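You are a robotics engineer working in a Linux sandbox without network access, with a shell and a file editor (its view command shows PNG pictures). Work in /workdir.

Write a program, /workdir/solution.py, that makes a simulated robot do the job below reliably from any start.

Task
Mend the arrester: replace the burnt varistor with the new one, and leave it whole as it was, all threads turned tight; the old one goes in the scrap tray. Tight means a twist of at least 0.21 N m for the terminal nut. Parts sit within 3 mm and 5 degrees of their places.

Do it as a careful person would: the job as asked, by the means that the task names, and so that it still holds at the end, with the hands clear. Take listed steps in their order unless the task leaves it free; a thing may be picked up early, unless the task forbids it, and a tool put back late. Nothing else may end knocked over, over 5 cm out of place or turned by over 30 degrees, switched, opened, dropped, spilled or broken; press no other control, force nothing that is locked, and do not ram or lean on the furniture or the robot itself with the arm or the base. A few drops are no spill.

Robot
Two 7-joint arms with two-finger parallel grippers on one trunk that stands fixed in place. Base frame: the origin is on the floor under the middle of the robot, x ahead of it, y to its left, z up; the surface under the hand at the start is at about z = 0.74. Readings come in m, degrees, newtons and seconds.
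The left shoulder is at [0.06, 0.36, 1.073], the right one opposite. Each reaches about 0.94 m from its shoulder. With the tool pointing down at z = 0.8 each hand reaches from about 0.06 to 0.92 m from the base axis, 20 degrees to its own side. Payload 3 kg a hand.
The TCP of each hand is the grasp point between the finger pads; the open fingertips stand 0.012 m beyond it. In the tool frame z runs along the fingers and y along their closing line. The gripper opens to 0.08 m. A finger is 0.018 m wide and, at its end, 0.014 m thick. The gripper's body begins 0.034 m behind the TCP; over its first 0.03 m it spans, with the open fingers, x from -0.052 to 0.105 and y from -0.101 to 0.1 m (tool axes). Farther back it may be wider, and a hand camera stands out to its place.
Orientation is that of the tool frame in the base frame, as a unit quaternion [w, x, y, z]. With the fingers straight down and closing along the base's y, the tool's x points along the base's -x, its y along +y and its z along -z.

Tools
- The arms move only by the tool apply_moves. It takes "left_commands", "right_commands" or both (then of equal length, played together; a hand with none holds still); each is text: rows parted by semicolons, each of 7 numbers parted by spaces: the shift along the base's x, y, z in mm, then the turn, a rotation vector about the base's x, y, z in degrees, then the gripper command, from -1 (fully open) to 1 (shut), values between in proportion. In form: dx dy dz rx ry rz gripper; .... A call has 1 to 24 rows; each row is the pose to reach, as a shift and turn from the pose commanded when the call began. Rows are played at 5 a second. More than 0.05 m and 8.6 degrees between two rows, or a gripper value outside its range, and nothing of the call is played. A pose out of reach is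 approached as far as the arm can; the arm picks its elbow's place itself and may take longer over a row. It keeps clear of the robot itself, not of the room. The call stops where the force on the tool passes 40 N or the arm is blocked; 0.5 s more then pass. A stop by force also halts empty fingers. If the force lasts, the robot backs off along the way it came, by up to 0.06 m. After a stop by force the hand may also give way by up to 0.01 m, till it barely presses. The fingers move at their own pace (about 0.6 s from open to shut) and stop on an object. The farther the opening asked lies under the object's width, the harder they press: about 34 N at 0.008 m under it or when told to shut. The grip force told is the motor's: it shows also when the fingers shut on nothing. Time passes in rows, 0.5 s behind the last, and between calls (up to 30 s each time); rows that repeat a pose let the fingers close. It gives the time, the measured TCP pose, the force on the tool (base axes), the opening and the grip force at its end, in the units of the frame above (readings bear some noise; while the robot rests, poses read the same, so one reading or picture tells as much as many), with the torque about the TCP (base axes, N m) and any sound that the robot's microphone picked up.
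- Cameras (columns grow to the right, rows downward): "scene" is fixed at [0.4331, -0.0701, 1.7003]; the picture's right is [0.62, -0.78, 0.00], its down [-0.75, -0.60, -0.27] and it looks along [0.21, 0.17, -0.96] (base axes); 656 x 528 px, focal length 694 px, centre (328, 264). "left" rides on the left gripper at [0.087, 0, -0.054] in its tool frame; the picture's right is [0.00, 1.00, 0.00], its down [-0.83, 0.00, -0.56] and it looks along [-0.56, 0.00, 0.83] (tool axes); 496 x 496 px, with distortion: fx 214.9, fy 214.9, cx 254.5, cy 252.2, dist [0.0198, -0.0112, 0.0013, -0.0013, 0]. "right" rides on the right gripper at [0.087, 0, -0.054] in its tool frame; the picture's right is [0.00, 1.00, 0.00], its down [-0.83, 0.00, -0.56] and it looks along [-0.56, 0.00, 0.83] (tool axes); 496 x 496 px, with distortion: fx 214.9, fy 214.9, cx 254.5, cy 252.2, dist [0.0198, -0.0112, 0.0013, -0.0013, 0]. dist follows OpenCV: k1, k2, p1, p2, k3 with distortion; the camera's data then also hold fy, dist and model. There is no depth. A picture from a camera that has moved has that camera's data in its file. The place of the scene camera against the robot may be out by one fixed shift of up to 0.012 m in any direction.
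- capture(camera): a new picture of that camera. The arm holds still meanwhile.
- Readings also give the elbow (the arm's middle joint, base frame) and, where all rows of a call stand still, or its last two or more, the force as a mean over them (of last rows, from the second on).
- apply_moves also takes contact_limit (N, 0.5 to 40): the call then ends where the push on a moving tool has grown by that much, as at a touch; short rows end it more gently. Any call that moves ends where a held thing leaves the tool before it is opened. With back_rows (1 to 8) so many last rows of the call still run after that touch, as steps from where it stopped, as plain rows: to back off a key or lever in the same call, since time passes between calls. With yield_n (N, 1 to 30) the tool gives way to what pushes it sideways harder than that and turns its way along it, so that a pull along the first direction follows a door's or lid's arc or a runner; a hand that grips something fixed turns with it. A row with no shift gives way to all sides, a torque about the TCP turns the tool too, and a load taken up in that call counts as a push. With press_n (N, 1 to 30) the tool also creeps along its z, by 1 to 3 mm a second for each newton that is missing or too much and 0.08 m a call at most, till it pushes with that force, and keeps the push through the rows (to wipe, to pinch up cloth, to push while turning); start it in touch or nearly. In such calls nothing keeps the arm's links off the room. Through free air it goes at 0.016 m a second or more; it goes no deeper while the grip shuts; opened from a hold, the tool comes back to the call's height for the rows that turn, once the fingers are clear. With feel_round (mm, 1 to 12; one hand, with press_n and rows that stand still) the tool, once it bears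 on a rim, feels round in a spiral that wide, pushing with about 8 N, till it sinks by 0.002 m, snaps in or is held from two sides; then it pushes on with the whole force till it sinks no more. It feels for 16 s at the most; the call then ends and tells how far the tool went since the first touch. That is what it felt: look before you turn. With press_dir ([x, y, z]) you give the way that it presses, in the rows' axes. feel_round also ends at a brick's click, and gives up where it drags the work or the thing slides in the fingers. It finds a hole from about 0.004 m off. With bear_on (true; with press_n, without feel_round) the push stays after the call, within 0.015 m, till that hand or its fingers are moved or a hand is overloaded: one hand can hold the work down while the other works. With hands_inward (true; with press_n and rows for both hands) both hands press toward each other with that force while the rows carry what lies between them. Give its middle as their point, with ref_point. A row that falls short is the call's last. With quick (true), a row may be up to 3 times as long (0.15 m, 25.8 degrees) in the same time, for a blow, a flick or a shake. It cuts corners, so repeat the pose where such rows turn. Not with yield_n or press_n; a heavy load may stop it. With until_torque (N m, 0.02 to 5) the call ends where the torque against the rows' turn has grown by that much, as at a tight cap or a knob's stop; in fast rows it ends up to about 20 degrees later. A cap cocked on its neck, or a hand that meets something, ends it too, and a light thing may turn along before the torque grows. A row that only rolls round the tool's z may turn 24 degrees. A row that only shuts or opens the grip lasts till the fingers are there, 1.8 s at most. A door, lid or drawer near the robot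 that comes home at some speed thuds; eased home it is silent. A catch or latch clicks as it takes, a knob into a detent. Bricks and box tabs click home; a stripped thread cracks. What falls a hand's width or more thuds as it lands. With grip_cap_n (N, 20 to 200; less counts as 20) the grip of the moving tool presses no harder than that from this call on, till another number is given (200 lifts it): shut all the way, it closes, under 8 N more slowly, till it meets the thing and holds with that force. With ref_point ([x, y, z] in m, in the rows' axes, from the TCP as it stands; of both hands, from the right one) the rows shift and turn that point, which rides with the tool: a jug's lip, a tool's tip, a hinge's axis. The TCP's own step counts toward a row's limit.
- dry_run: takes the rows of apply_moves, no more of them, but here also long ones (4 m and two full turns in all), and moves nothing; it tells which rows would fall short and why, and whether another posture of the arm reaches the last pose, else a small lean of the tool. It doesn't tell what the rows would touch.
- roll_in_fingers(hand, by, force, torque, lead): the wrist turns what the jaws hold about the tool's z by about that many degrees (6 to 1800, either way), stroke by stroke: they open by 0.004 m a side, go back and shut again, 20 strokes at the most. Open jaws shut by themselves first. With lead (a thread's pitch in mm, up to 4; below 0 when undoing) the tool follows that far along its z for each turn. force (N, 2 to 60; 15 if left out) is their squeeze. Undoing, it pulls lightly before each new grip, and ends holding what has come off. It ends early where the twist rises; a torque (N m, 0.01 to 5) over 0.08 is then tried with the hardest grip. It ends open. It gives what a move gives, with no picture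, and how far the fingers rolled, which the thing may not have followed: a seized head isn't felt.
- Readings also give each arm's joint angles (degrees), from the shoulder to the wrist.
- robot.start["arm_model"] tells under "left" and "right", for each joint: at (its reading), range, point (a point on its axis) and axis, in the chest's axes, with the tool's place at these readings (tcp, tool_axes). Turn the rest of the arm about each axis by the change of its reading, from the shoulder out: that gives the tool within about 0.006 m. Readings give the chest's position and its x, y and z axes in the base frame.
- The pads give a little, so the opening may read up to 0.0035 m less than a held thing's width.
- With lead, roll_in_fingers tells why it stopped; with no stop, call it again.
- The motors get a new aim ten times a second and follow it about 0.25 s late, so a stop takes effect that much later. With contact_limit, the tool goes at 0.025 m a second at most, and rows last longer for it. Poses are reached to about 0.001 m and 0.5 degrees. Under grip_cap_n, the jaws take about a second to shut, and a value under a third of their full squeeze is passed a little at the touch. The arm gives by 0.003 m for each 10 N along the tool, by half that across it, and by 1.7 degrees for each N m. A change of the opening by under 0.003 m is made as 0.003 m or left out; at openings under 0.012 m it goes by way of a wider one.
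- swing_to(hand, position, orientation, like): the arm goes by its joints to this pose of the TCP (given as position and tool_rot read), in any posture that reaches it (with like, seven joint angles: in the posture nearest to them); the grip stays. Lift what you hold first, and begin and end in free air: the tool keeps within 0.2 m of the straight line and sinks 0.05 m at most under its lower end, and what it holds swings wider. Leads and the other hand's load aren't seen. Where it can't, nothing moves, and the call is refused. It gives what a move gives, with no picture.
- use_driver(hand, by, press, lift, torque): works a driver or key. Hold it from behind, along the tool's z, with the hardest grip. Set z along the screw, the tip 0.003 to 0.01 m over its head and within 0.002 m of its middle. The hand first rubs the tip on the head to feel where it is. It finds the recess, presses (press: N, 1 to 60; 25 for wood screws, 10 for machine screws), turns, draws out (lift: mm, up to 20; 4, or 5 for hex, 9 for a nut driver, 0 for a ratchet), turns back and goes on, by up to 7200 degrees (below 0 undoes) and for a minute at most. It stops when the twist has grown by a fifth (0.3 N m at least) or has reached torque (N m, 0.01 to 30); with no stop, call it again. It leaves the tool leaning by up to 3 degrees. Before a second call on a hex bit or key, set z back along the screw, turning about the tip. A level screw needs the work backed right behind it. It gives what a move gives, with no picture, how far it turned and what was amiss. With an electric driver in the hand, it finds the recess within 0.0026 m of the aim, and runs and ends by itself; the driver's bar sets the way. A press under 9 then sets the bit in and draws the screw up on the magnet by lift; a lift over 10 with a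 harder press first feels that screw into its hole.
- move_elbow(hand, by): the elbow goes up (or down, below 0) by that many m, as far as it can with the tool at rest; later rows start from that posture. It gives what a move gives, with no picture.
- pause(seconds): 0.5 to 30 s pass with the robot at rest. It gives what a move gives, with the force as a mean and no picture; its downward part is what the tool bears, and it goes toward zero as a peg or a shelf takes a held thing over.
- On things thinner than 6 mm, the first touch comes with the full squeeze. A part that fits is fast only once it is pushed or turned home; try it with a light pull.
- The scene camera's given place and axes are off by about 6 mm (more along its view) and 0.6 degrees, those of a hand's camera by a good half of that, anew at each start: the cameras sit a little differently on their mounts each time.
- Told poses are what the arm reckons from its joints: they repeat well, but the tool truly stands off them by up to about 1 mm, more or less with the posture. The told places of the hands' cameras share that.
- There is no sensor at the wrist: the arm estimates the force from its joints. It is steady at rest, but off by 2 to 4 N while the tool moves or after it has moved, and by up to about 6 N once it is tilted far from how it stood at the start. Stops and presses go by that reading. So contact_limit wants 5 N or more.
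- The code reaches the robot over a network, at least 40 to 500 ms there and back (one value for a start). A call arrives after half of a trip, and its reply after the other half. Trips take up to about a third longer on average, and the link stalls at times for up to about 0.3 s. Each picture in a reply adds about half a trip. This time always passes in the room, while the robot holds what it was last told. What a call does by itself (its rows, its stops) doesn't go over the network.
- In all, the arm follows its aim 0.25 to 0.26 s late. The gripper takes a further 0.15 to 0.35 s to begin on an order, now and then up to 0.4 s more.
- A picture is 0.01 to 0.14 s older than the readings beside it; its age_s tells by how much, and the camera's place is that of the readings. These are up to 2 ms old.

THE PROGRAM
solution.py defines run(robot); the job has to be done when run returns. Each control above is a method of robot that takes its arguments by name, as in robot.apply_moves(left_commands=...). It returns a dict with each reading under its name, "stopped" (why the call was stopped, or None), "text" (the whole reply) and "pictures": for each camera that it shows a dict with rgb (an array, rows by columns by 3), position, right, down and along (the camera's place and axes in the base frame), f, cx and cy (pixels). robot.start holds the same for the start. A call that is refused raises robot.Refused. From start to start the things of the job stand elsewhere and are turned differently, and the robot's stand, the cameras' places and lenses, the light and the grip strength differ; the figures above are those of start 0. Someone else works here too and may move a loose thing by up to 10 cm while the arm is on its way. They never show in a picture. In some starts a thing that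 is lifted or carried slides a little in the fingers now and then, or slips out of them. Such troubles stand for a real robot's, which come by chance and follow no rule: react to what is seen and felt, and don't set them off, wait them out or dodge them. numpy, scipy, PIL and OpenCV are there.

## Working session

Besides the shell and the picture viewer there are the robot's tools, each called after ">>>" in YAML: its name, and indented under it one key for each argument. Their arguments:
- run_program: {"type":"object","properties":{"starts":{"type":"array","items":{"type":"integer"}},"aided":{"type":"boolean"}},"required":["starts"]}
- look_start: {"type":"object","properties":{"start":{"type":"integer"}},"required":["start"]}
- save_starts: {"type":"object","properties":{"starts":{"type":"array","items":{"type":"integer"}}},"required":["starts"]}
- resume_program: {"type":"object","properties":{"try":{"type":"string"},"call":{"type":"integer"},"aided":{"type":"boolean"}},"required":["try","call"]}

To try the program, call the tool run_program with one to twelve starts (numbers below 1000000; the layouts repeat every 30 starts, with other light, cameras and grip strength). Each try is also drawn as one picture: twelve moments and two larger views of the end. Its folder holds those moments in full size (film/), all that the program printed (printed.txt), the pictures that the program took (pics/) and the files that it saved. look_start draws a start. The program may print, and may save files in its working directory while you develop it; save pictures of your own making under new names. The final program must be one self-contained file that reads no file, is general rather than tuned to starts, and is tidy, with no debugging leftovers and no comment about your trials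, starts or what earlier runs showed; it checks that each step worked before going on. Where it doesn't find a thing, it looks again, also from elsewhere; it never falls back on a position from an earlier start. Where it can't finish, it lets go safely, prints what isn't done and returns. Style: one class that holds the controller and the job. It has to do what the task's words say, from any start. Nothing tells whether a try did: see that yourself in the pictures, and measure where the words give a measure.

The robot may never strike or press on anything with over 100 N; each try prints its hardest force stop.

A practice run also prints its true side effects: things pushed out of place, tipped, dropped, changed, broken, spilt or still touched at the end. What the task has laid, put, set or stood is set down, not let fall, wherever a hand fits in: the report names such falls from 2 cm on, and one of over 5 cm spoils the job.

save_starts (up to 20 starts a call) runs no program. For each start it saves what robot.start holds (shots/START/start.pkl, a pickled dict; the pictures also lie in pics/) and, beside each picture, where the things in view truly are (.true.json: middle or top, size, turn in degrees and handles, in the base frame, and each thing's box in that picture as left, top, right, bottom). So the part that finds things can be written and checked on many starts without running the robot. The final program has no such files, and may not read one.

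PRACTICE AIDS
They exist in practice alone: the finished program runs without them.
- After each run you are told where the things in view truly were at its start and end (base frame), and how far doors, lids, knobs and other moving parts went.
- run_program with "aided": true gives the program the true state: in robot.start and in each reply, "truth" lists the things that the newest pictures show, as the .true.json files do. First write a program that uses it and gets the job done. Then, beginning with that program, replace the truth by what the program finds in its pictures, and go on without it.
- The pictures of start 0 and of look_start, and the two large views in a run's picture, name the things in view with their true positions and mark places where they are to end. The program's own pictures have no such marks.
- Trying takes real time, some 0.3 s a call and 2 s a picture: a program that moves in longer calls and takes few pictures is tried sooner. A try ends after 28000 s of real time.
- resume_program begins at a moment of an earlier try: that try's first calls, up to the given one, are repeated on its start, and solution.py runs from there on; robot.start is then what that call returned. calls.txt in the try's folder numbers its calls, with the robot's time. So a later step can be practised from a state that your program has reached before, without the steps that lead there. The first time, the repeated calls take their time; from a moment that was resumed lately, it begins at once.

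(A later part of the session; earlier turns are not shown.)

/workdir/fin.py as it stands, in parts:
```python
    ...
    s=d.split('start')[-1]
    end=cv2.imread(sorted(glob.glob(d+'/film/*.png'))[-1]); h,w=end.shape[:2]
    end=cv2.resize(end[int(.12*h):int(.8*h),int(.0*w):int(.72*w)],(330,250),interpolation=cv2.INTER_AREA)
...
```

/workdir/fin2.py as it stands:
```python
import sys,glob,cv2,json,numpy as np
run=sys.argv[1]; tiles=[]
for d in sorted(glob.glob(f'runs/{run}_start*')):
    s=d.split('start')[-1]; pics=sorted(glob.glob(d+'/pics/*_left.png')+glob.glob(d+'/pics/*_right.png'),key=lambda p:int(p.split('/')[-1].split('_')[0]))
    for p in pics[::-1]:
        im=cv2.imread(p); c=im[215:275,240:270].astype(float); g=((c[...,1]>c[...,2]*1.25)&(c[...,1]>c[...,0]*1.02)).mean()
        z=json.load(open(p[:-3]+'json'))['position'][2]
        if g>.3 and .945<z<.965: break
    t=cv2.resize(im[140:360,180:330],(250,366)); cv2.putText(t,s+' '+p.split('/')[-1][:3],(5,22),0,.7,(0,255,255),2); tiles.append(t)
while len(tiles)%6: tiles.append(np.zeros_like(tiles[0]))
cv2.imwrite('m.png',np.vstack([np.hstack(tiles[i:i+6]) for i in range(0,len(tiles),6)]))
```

View /workdir/m.png

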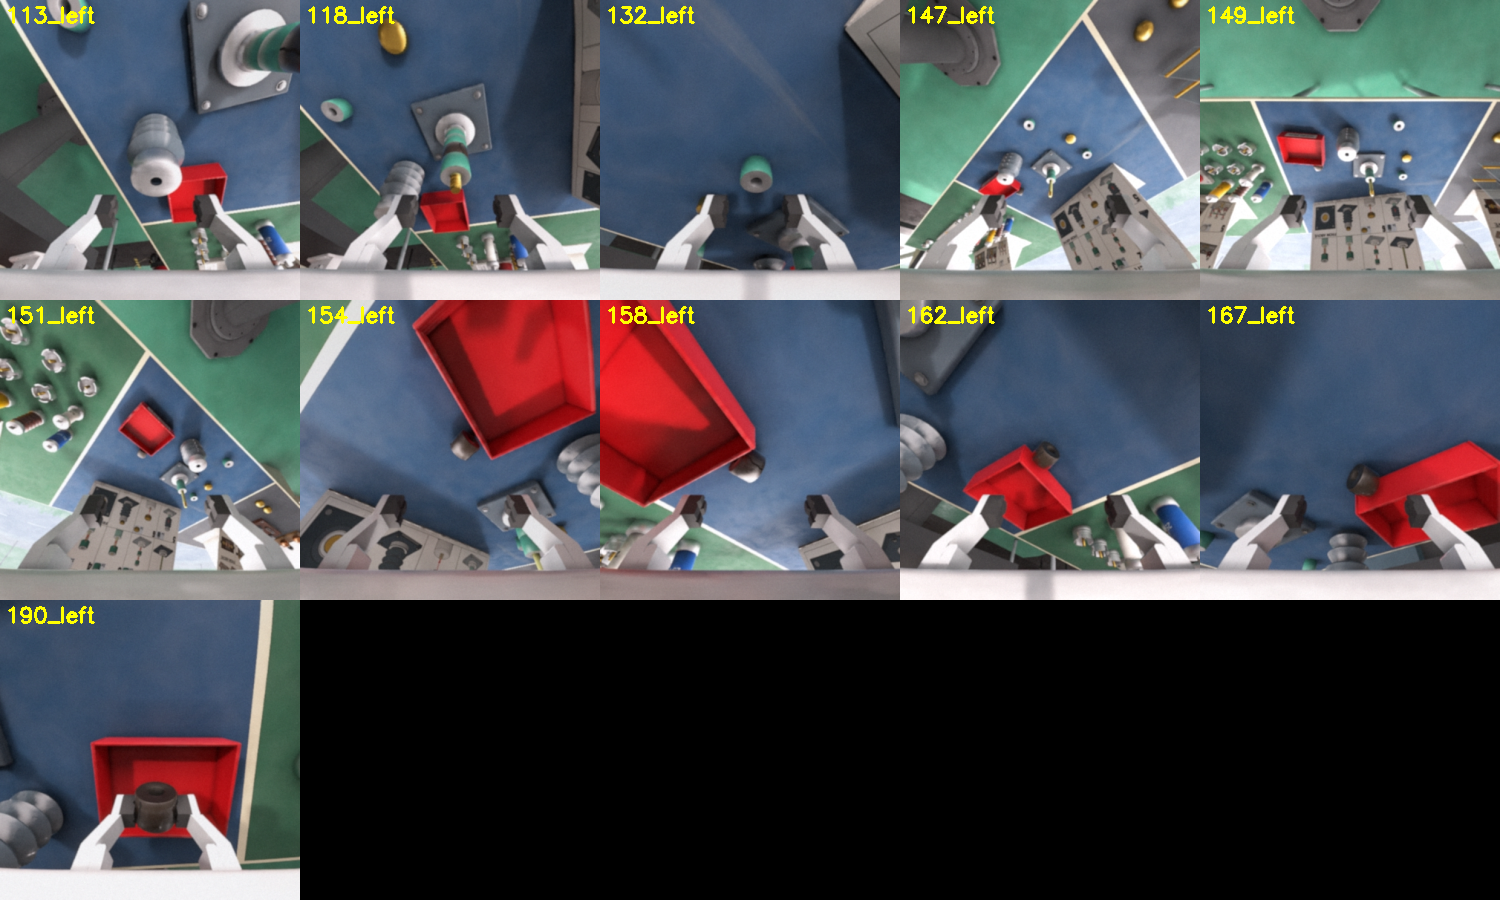

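>>> run_program:
  starts: [134,135,136,137,138,139]
  aided: false

```text
start 134: the program ran to its end; ended at 444 s after 265 calls; force stops 0; side effects: none; picture: runs/050_start134/film.png
truly, at the start (base frame, m): varistor middle [0.401, 0.118, 0.751], turned -7.0 degrees; arrester housing middle [0.5, 0.18, 0.815], turned -90.0 degrees; terminal nut middle [0.5, 0.18, 0.876], turned -90.0 degrees; scrap tray top [0.51, -0.044, 0.743], turned -82.0 degrees; scrap tray middle [0.51, -0.044, 0.757], turned -82.0 degrees; blue capacitor middle [0.59, -0.22, 0.787], turned -102.0 degrees; tail resistor middle [0.505, -0.22, 0.787], turned -75.0 degrees; spark guard middle [0.52, 0.615, 0.824], turned -90.0 degrees; leaflet middle [0.78, 0.194, 0.873], turned -75.0 degrees; connecting cup middle [0.42, -0.22, 0.757], turned -98.0 degrees; support insulator middle [0.59, -0.3, 0.787], turned -82.0 degrees; connecting cup middle [0.505, -0.3, 0.757], turned -105.0 degrees; dome nut middle [0.38, 0.58, 0.752], turned -90.0 degrees; connecting cup middle [0.42, -0.3, 0.757], turned -70.0 degrees
truly, at the end (base frame, m): arrester housing middle [0.501, 0.18, 0.815], turned -90.0 degrees; terminal nut middle [0.5, 0.18, 0.876], turned 89.0 degrees; burnt varistor middle [0.51, -0.045, 0.754], turned 100.0 degrees; scrap tray top [0.51, -0.044, 0.743], turned -82.0 degrees; connecting cup middle [0.42, -0.38, 0.757], turned -90.0 degrees; connecting cup middle [0.505, -0.38, 0.757], turned -80.0 degrees; yellow capacitor middle [0.59, -0.38, 0.787], turned -95.0 degrees; connecting cup middle [0.42, -0.3, 0.757], turned -70.0 degrees; connecting cup middle [0.505, -0.3, 0.757], turned -105.0 degrees; support insulator middle [0.59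, -0.3, 0.787], turned -82.0 degrees; tail resistor middle [0.505, -0.22, 0.787], turned -75.0 degrees; connecting cup middle [0.42, -0.22, 0.757], turned -98.0 degrees; blue capacitor middle [0.59, -0.22, 0.787], turned -102.0 degrees
Trying again: the new varistor has moved.
The arrester is mended.

start 135: the program ran to its end; ended at 515 s after 262 calls; force stops 0; side effects: none; picture: runs/050_start135/film.png
truly, at the start (base frame, m): varistor middle [0.557, 0.109, 0.751], turned 43.0 degrees; arrester housing middle [0.65, 0.08, 0.815], turned -90.0 degrees; terminal nut middle [0.65, 0.08, 0.876], turned -90.0 degrees; scrap tray top [0.595, -0.098, 0.743], turned -124.0 degrees; tail resistor middle [0.655, -0.32, 0.787], turned -75.0 degrees; scrap tray middle [0.595, -0.098, 0.757], turned -124.0 degrees; connecting cup middle [0.57, -0.32, 0.757], turned -98.0 degrees; blue capacitor middle [0.74, -0.32, 0.787], turned -102.0 degrees; connecting cup middle [0.57, -0.4, 0.757], turned -70.0 degrees; support insulator middle [0.74, -0.4, 0.787], turned -82.0 degrees; connecting cup middle [0.655, -0.4, 0.757], turned -105.0 degrees; spark guard middle [0.67, 0.515, 0.824], turned -90.0 degrees; dome nut middle [0.53, 0.48, 0.752], turned -90.0 degrees; connecting cup middle [0.57, -0.48, 0.757], turned -90.0 degrees; yellow capacitor middle [0.74, -0.48, 0.787], turned -95.0 degrees; connecting cup middle [0.655, -0.48, 0.757], turned -80.0 degrees
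truly, at the end (base frame, m): arrester housing middle [0.65, 0.079, 0.815], turned -91.0 degrees; terminal nut middle [0.65, 0.08, 0.876], turned 89.0 degrees; burnt varistor middle [0.596, -0.099, 0.754], turned 179.0 degrees; scrap tray top [0.595, -0.098, 0.743], turned -124.0 degrees; dome nut middle [0.53, 0.48, 0.752], turned -90.0 degrees; spark guard middle [0.67, 0.515, 0.824], turned -90.0 degrees; connecting cup middle [0.57, -0.48, 0.757], turned -90.0 degrees; connecting cup middle [0.57, -0.4, 0.757], turned -70.0 degrees; connecting cup middle [0.57, -0.32, 0.757], turned -98.0 degrees; tail resistor middle [0.655, -0.32, 0.787], turned -75.0 degrees
Trying again: the new varistor has moved.
The arrester is mended.

start 136: the program ran to its end; ended at 451 s after 279 calls; force stops 0; side effects: none; picture: runs/050_start136/film.png
truly, at the start (base frame, m): varistor middle [0.411, 0.021, 0.751], turned -23.0 degrees; arrester housing middle [0.45, 0.13, 0.815], turned -90.0 degrees; terminal nut middle [0.45, 0.13, 0.876], turned -90.0 degrees; scrap tray top [0.502, -0.042, 0.743], turned -94.0 degrees; leaflet middle [0.704, 0.262, 0.873], turned -98.0 degrees; spark guard middle [0.47, 0.565, 0.824], turned -90.0 degrees; blue capacitor middle [0.54, -0.27, 0.787], turned -102.0 degrees; support insulator middle [0.54, -0.35, 0.787], turned -82.0 degrees; tail resistor middle [0.455, -0.27, 0.787], turned -75.0 degrees; scrap tray middle [0.502, -0.042, 0.757], turned -94.0 degrees
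truly, at the end (base frame, m): arrester housing middle [0.45, 0.13, 0.815], turned -91.0 degrees; terminal nut middle [0.45, 0.13, 0.876], turned 97.0 degrees; burnt varistor middle [0.503, -0.042, 0.754], turned -130.0 degrees; scrap tray top [0.502, -0.042, 0.743], turned -94.0 degrees; spark guard middle [0.47, 0.565, 0.824], turned -90.0 degrees; yellow capacitor middle [0.54, -0.43, 0.787], turned -95.0 degrees; connecting cup middle [0.37, -0.43, 0.757], turned -90.0 degrees; connecting cup middle [0.455, -0.43, 0.757], turned -80.0 degrees; support insulator middle [0.54, -0.35, 0.787], turned -82.0 degrees; dome nut middle [0.33, 0.53, 0.752], turned -90.0 degrees; connecting cup middle [0.37, -0.35, 0.757], turned -70.0 degrees; connecting cup middle [0.455, -0.35, 0.757], turned -105.0 degrees; tail resistor middle [0.455, -0.27, 0.787], turned -75.0 degrees; dome nut middle [0.33, 0.605, 0.752], turned -90.0 degrees; blue capacitor middle [0.54, -0.27, 0.787], turned -102.0 degrees; connecting cup middle [0.37, -0.27, 0.757], turned -98.0 degrees
Trying again: the new varistor has moved.
The arrester is mended.

start 137: the program ran to its end; ended at 478 s after 291 calls; force stops 0; side effects: none; picture: runs/050_start137/film.png
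truly, at the start (base frame, m): varistor middle [0.561, 0.141, 0.751], turned 104.0 degrees; arrester housing middle [0.55, 0.03, 0.815], turned -90.0 degrees; terminal nut middle [0.55, 0.03, 0.876], turned -90.0 degrees; scrap tray top [0.562, -0.127, 0.743], turned -115.0 degrees; scrap tray middle [0.562, -0.127, 0.757], turned -115.0 degrees; leaflet middle [0.82, -0.07, 0.873], turned -110.0 degrees; tail resistor middle [0.555, -0.37, 0.787], turned -75.0 degrees; blue capacitor middle [0.64, -0.37, 0.787], turned -102.0 degrees; spark guard middle [0.57, 0.465, 0.824], turned -90.0 degrees; connecting cup middle [0.47, -0.37, 0.757], turned -98.0 degrees; support insulator middle [0.64, -0.45, 0.787], turned -82.0 degrees; connecting cup middle [0.555, -0.45, 0.757], turned -105.0 degrees
truly, at the end (base frame, m): arrester housing middle [0.551, 0.03, 0.815], turned -91.0 degrees; terminal nut middle [0.55, 0.03, 0.876], turned 84.0 degrees; burnt varistor middle [0.562, -0.128, 0.754], turned -149.0 degrees; scrap tray top [0.562, -0.127, 0.743], turned -115.0 degrees; spark guard middle [0.57, 0.465, 0.824], turned -90.0 degrees; dome nut middle [0.43, 0.43, 0.752], turned -90.0 degrees; dome nut middle [0.43, 0.505, 0.752], turned -90.0 degrees; connecting cup middle [0.47, -0.45, 0.757], turned -70.0 degrees; tail resistor middle [0.555, -0.37, 0.787], turned -75.0 degrees; connecting cup middle [0.47, -0.37, 0.757], turned -98.0 degrees; connecting cup middle [0.47, -0.53, 0.757], turned -90.0 degrees; connecting cup middle [0.555, -0.45, 0.757], turned -105.0 degrees; connecting cup middle [0.555, -0.53, 0.757], turned -80.0 degrees; support insulator middle [0.64, -0.45, 0.787], turned -82.0 degrees; blue capacitor middle [0.64, -0.37, 0.787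], turned -102.0 degrees; yellow capacitor middle [0.64, -0.53, 0.787], turned -95.0 degrees
Trying again: the varistor slipped out of the fingers.
The arrester is mended.

start 138: the program ran to its end; ended at 475 s after 295 calls; force stops 0; side effects: none; picture: runs/050_start138/film.png
truly, at the start (base frame, m): varistor middle [0.555, 0.153, 0.751], turned 146.0 degrees; arrester housing middle [0.6, 0.03, 0.815], turned -90.0 degrees; terminal nut middle [0.6, 0.03, 0.876], turned -90.0 degrees; scrap tray top [0.499, -0.14, 0.743], turned -91.0 degrees; spark guard middle [0.62, 0.465, 0.824], turned -90.0 degrees; scrap tray middle [0.499, -0.14, 0.757], turned -91.0 degrees; tail resistor middle [0.605, -0.37, 0.787], turned -75.0 degrees; leaflet middle [0.816, -0.049, 0.873], turned -88.0 degrees; blue capacitor middle [0.69, -0.37, 0.787], turned -102.0 degrees; dome nut middle [0.48, 0.43, 0.752], turned -90.0 degrees; connecting cup middle [0.52, -0.37, 0.757], turned -98.0 degrees; dome nut middle [0.48, 0.505, 0.752], turned -90.0 degrees; support insulator middle [0.69, -0.45, 0.787], turned -82.0 degrees; connecting cup middle [0.605, -0.45, 0.757], turned -105.0 degrees; connecting cup middle [0.52, -0.45, 0.757], turned -70.0 degrees
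truly, at the end (base frame, m): arrester housing middle [0.6, 0.029, 0.815], turned -90.0 degrees; terminal nut middle [0.6, 0.03, 0.876], turned 76.0 degrees; burnt varistor middle [0.498, -0.141, 0.754], turned -10.0 degrees; scrap tray top [0.499, -0.14, 0.743], turned -91.0 degrees; dome nut middle [0.48, 0.43, 0.752], turned -90.0 degrees; dome nut middle [0.48, 0.505, 0.752], turned -90.0 degrees; connecting cup middle [0.52, -0.45, 0.757], turned -70.0 degrees; connecting cup middle [0.52, -0.37, 0.757], turned -98.0 degrees; connecting cup middle [0.52, -0.53, 0.757], turned -90.0 degrees; tail resistor middle [0.605, -0.37, 0.787], turned -75.0 degrees; connecting cup middle [0.605, -0.45, 0.757], turned -105.0 degrees; connecting cup middle [0.605, -0.53, 0.757], turned -80.0 degrees; support insulator middle [0.69, -0.45, 0.787], turned -82.0 degrees
Trying again: the new varistor has moved.
Trying again: the new varistor has moved.
Trying again: the nut slipped out of the fingers.
The arrester is mended.

start 139: the program ran to its end; ended at 496 s after 268 calls; force stops 0; side effects: none; picture: runs/050_start139/film.png
truly, at the start (base frame, m): varistor middle [0.625, 0.23, 0.751], turned 62.0 degrees; arrester housing middle [0.6, 0.08, 0.815], turned -90.0 degrees; terminal nut middle [0.6, 0.08, 0.876], turned -90.0 degrees; scrap tray top [0.638, -0.08, 0.743], turned -107.0 degrees; spark guard middle [0.62, 0.515, 0.824], turned -90.0 degrees; tail resistor middle [0.605, -0.32, 0.787], turned -75.0 degrees; blue capacitor middle [0.69, -0.32, 0.787], turned -102.0 degrees; scrap tray middle [0.638, -0.08, 0.757], turned -107.0 degrees; connecting cup middle [0.52, -0.32, 0.757], turned -98.0 degrees; support insulator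 middle [0.69, -0.4, 0.787], turned -82.0 degrees; dome nut middle [0.48, 0.48, 0.752], turned -90.0 degrees; leaflet middle [0.846, -0.01, 0.873], turned -91.0 degrees; connecting cup middle [0.605, -0.4, 0.757], turned -105.0 degrees; dome nut middle [0.48, 0.555, 0.752], turned -90.0 degrees; connecting cup middle [0.52, -0.4, 0.757], turned -70.0 degrees; yellow capacitor middle [0.69, -0.48, 0.787], turned -95.0 degrees
truly, at the end (base frame, m): arrester housing middle [0.6, 0.079, 0.815], turned -89.0 degrees; terminal nut middle [0.6, 0.08, 0.876], turned 97.0 degrees; burnt varistor middle [0.639, -0.08, 0.754], turned 90.0 degrees; scrap tray top [0.639, -0.08, 0.743], turned -107.0 degrees; spark guard middle [0.62, 0.515, 0.824], turned -90.0 degrees; dome nut middle [0.48, 0.48, 0.752], turned -90.0 degrees; connecting cup middle [0.52, -0.48, 0.757], turned -90.0 degrees; connecting cup middle [0.52, -0.4, 0.757], turned -70.0 degrees; connecting cup middle [0.52, -0.32, 0.757], turned -98.0 degrees; tail resistor middle [0.605, -0.32, 0.787], turned -75.0 degrees; connecting cup middle [0.605, -0.48, 0.757], turned -80.0 degrees; connecting cup middle [0.605, -0.4, 0.757], turned -105.0 degrees; yellow capacitor middle [0.69, -0.48, 0.787], turned -95.0 degrees; support insulator middle [0.69, -0.4, 0.787], turned -82.0 degrees
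The arrester is mended.
```

```bash
cd /workdir && python fin2.py 050 && python - <<'E'
import glob,cv2,numpy as np
a=np.vstack([cv2.imread('m_stack049.png'),cv2.imread('m.png')]); a=cv2.resize(a,(1080,int(a.shape[0]*1080/a.shape[1])),interpolation=cv2.INTER_AREA)
t=[]
for d in sorted(glob.glob('runs/049_start*')+glob.glob('runs/050_start*')):
    e=cv2.resize(cv2.imread(sorted(glob.glob(d+'/film/*.png'))[-1]),(270,217),interpolation=cv2.INTER_AREA); cv2.putText(e,d[-3:],(5,22),0,.7,(0,255,255),2); t.append(e)
cv2.imwrite('m_stacks.png',a); cv2.imwrite('m_ends.png',np.vstack([np.hstack(t[i:i+6]) for i in range(0,18,6)]))
E
cmp solution.py runs/050_start139/solution.py && cmp solution.py runs/048_start110/solution.py && echo same file; grep -c slipped runs/04[89]_start*/printed.txt runs/050_start*/printed.txt | grep -v ':0'
```

```text
same file
runs/048_start110/printed.txt:4
runs/048_start117/printed.txt:3
runs/049_start122/printed.txt:1
runs/049_start124/printed.txt:1
runs/049_start130/printed.txt:1
runs/049_start133/printed.txt:1
runs/050_start137/printed.txt:1
runs/050_start138/printed.txt:1
```

View /workdir/m_stacks.png

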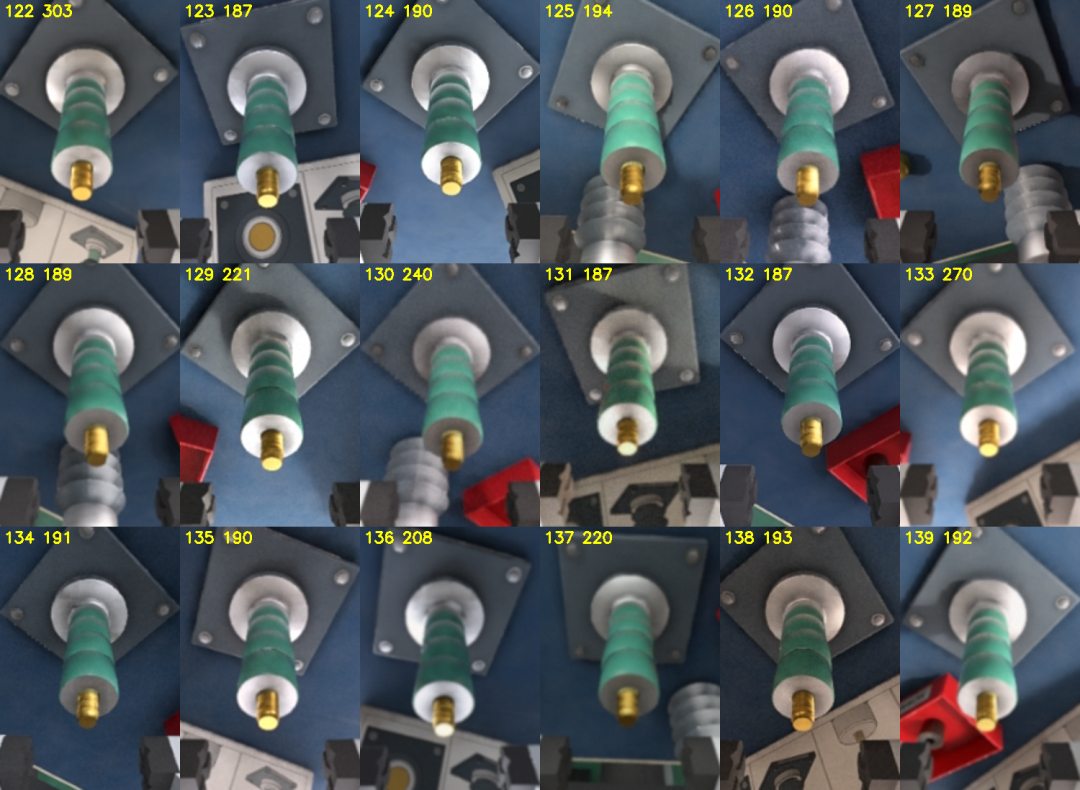

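View /workdir/m_ends.png

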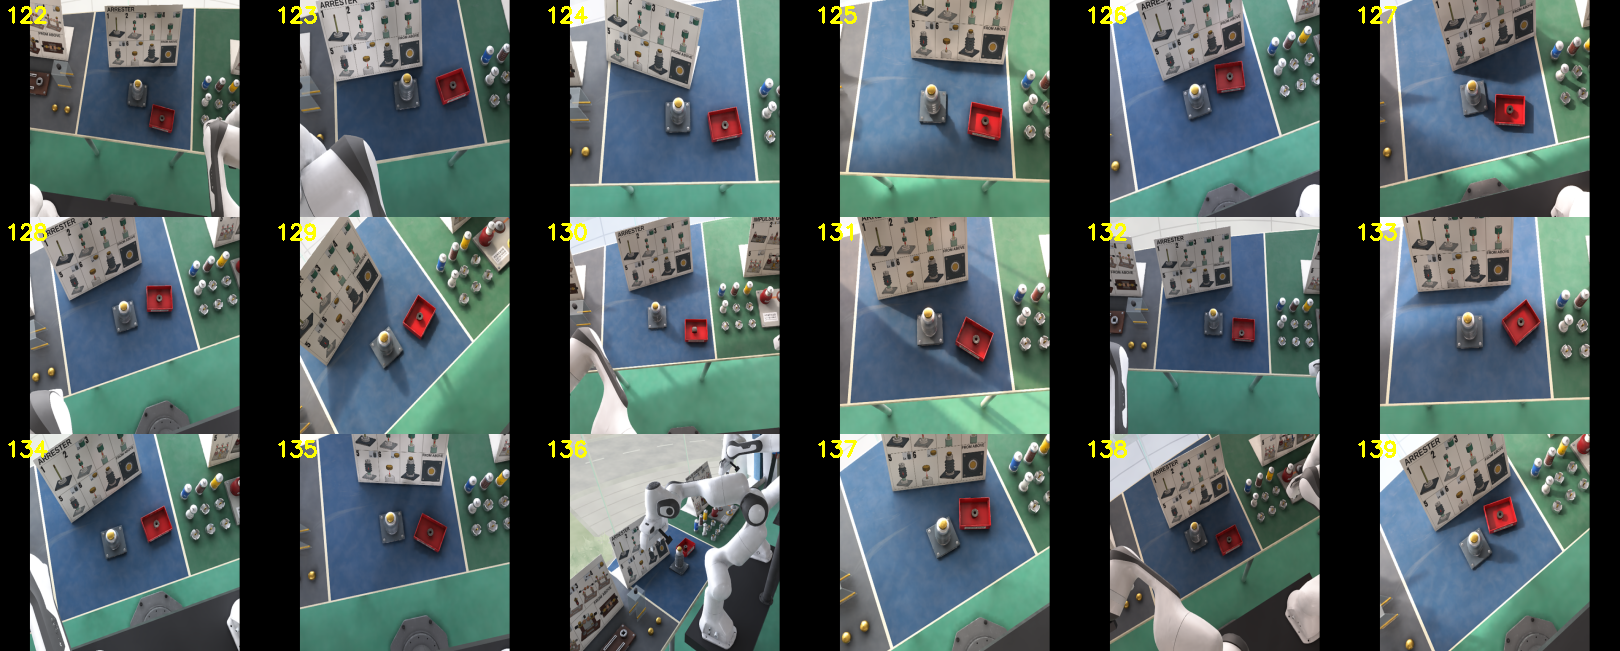

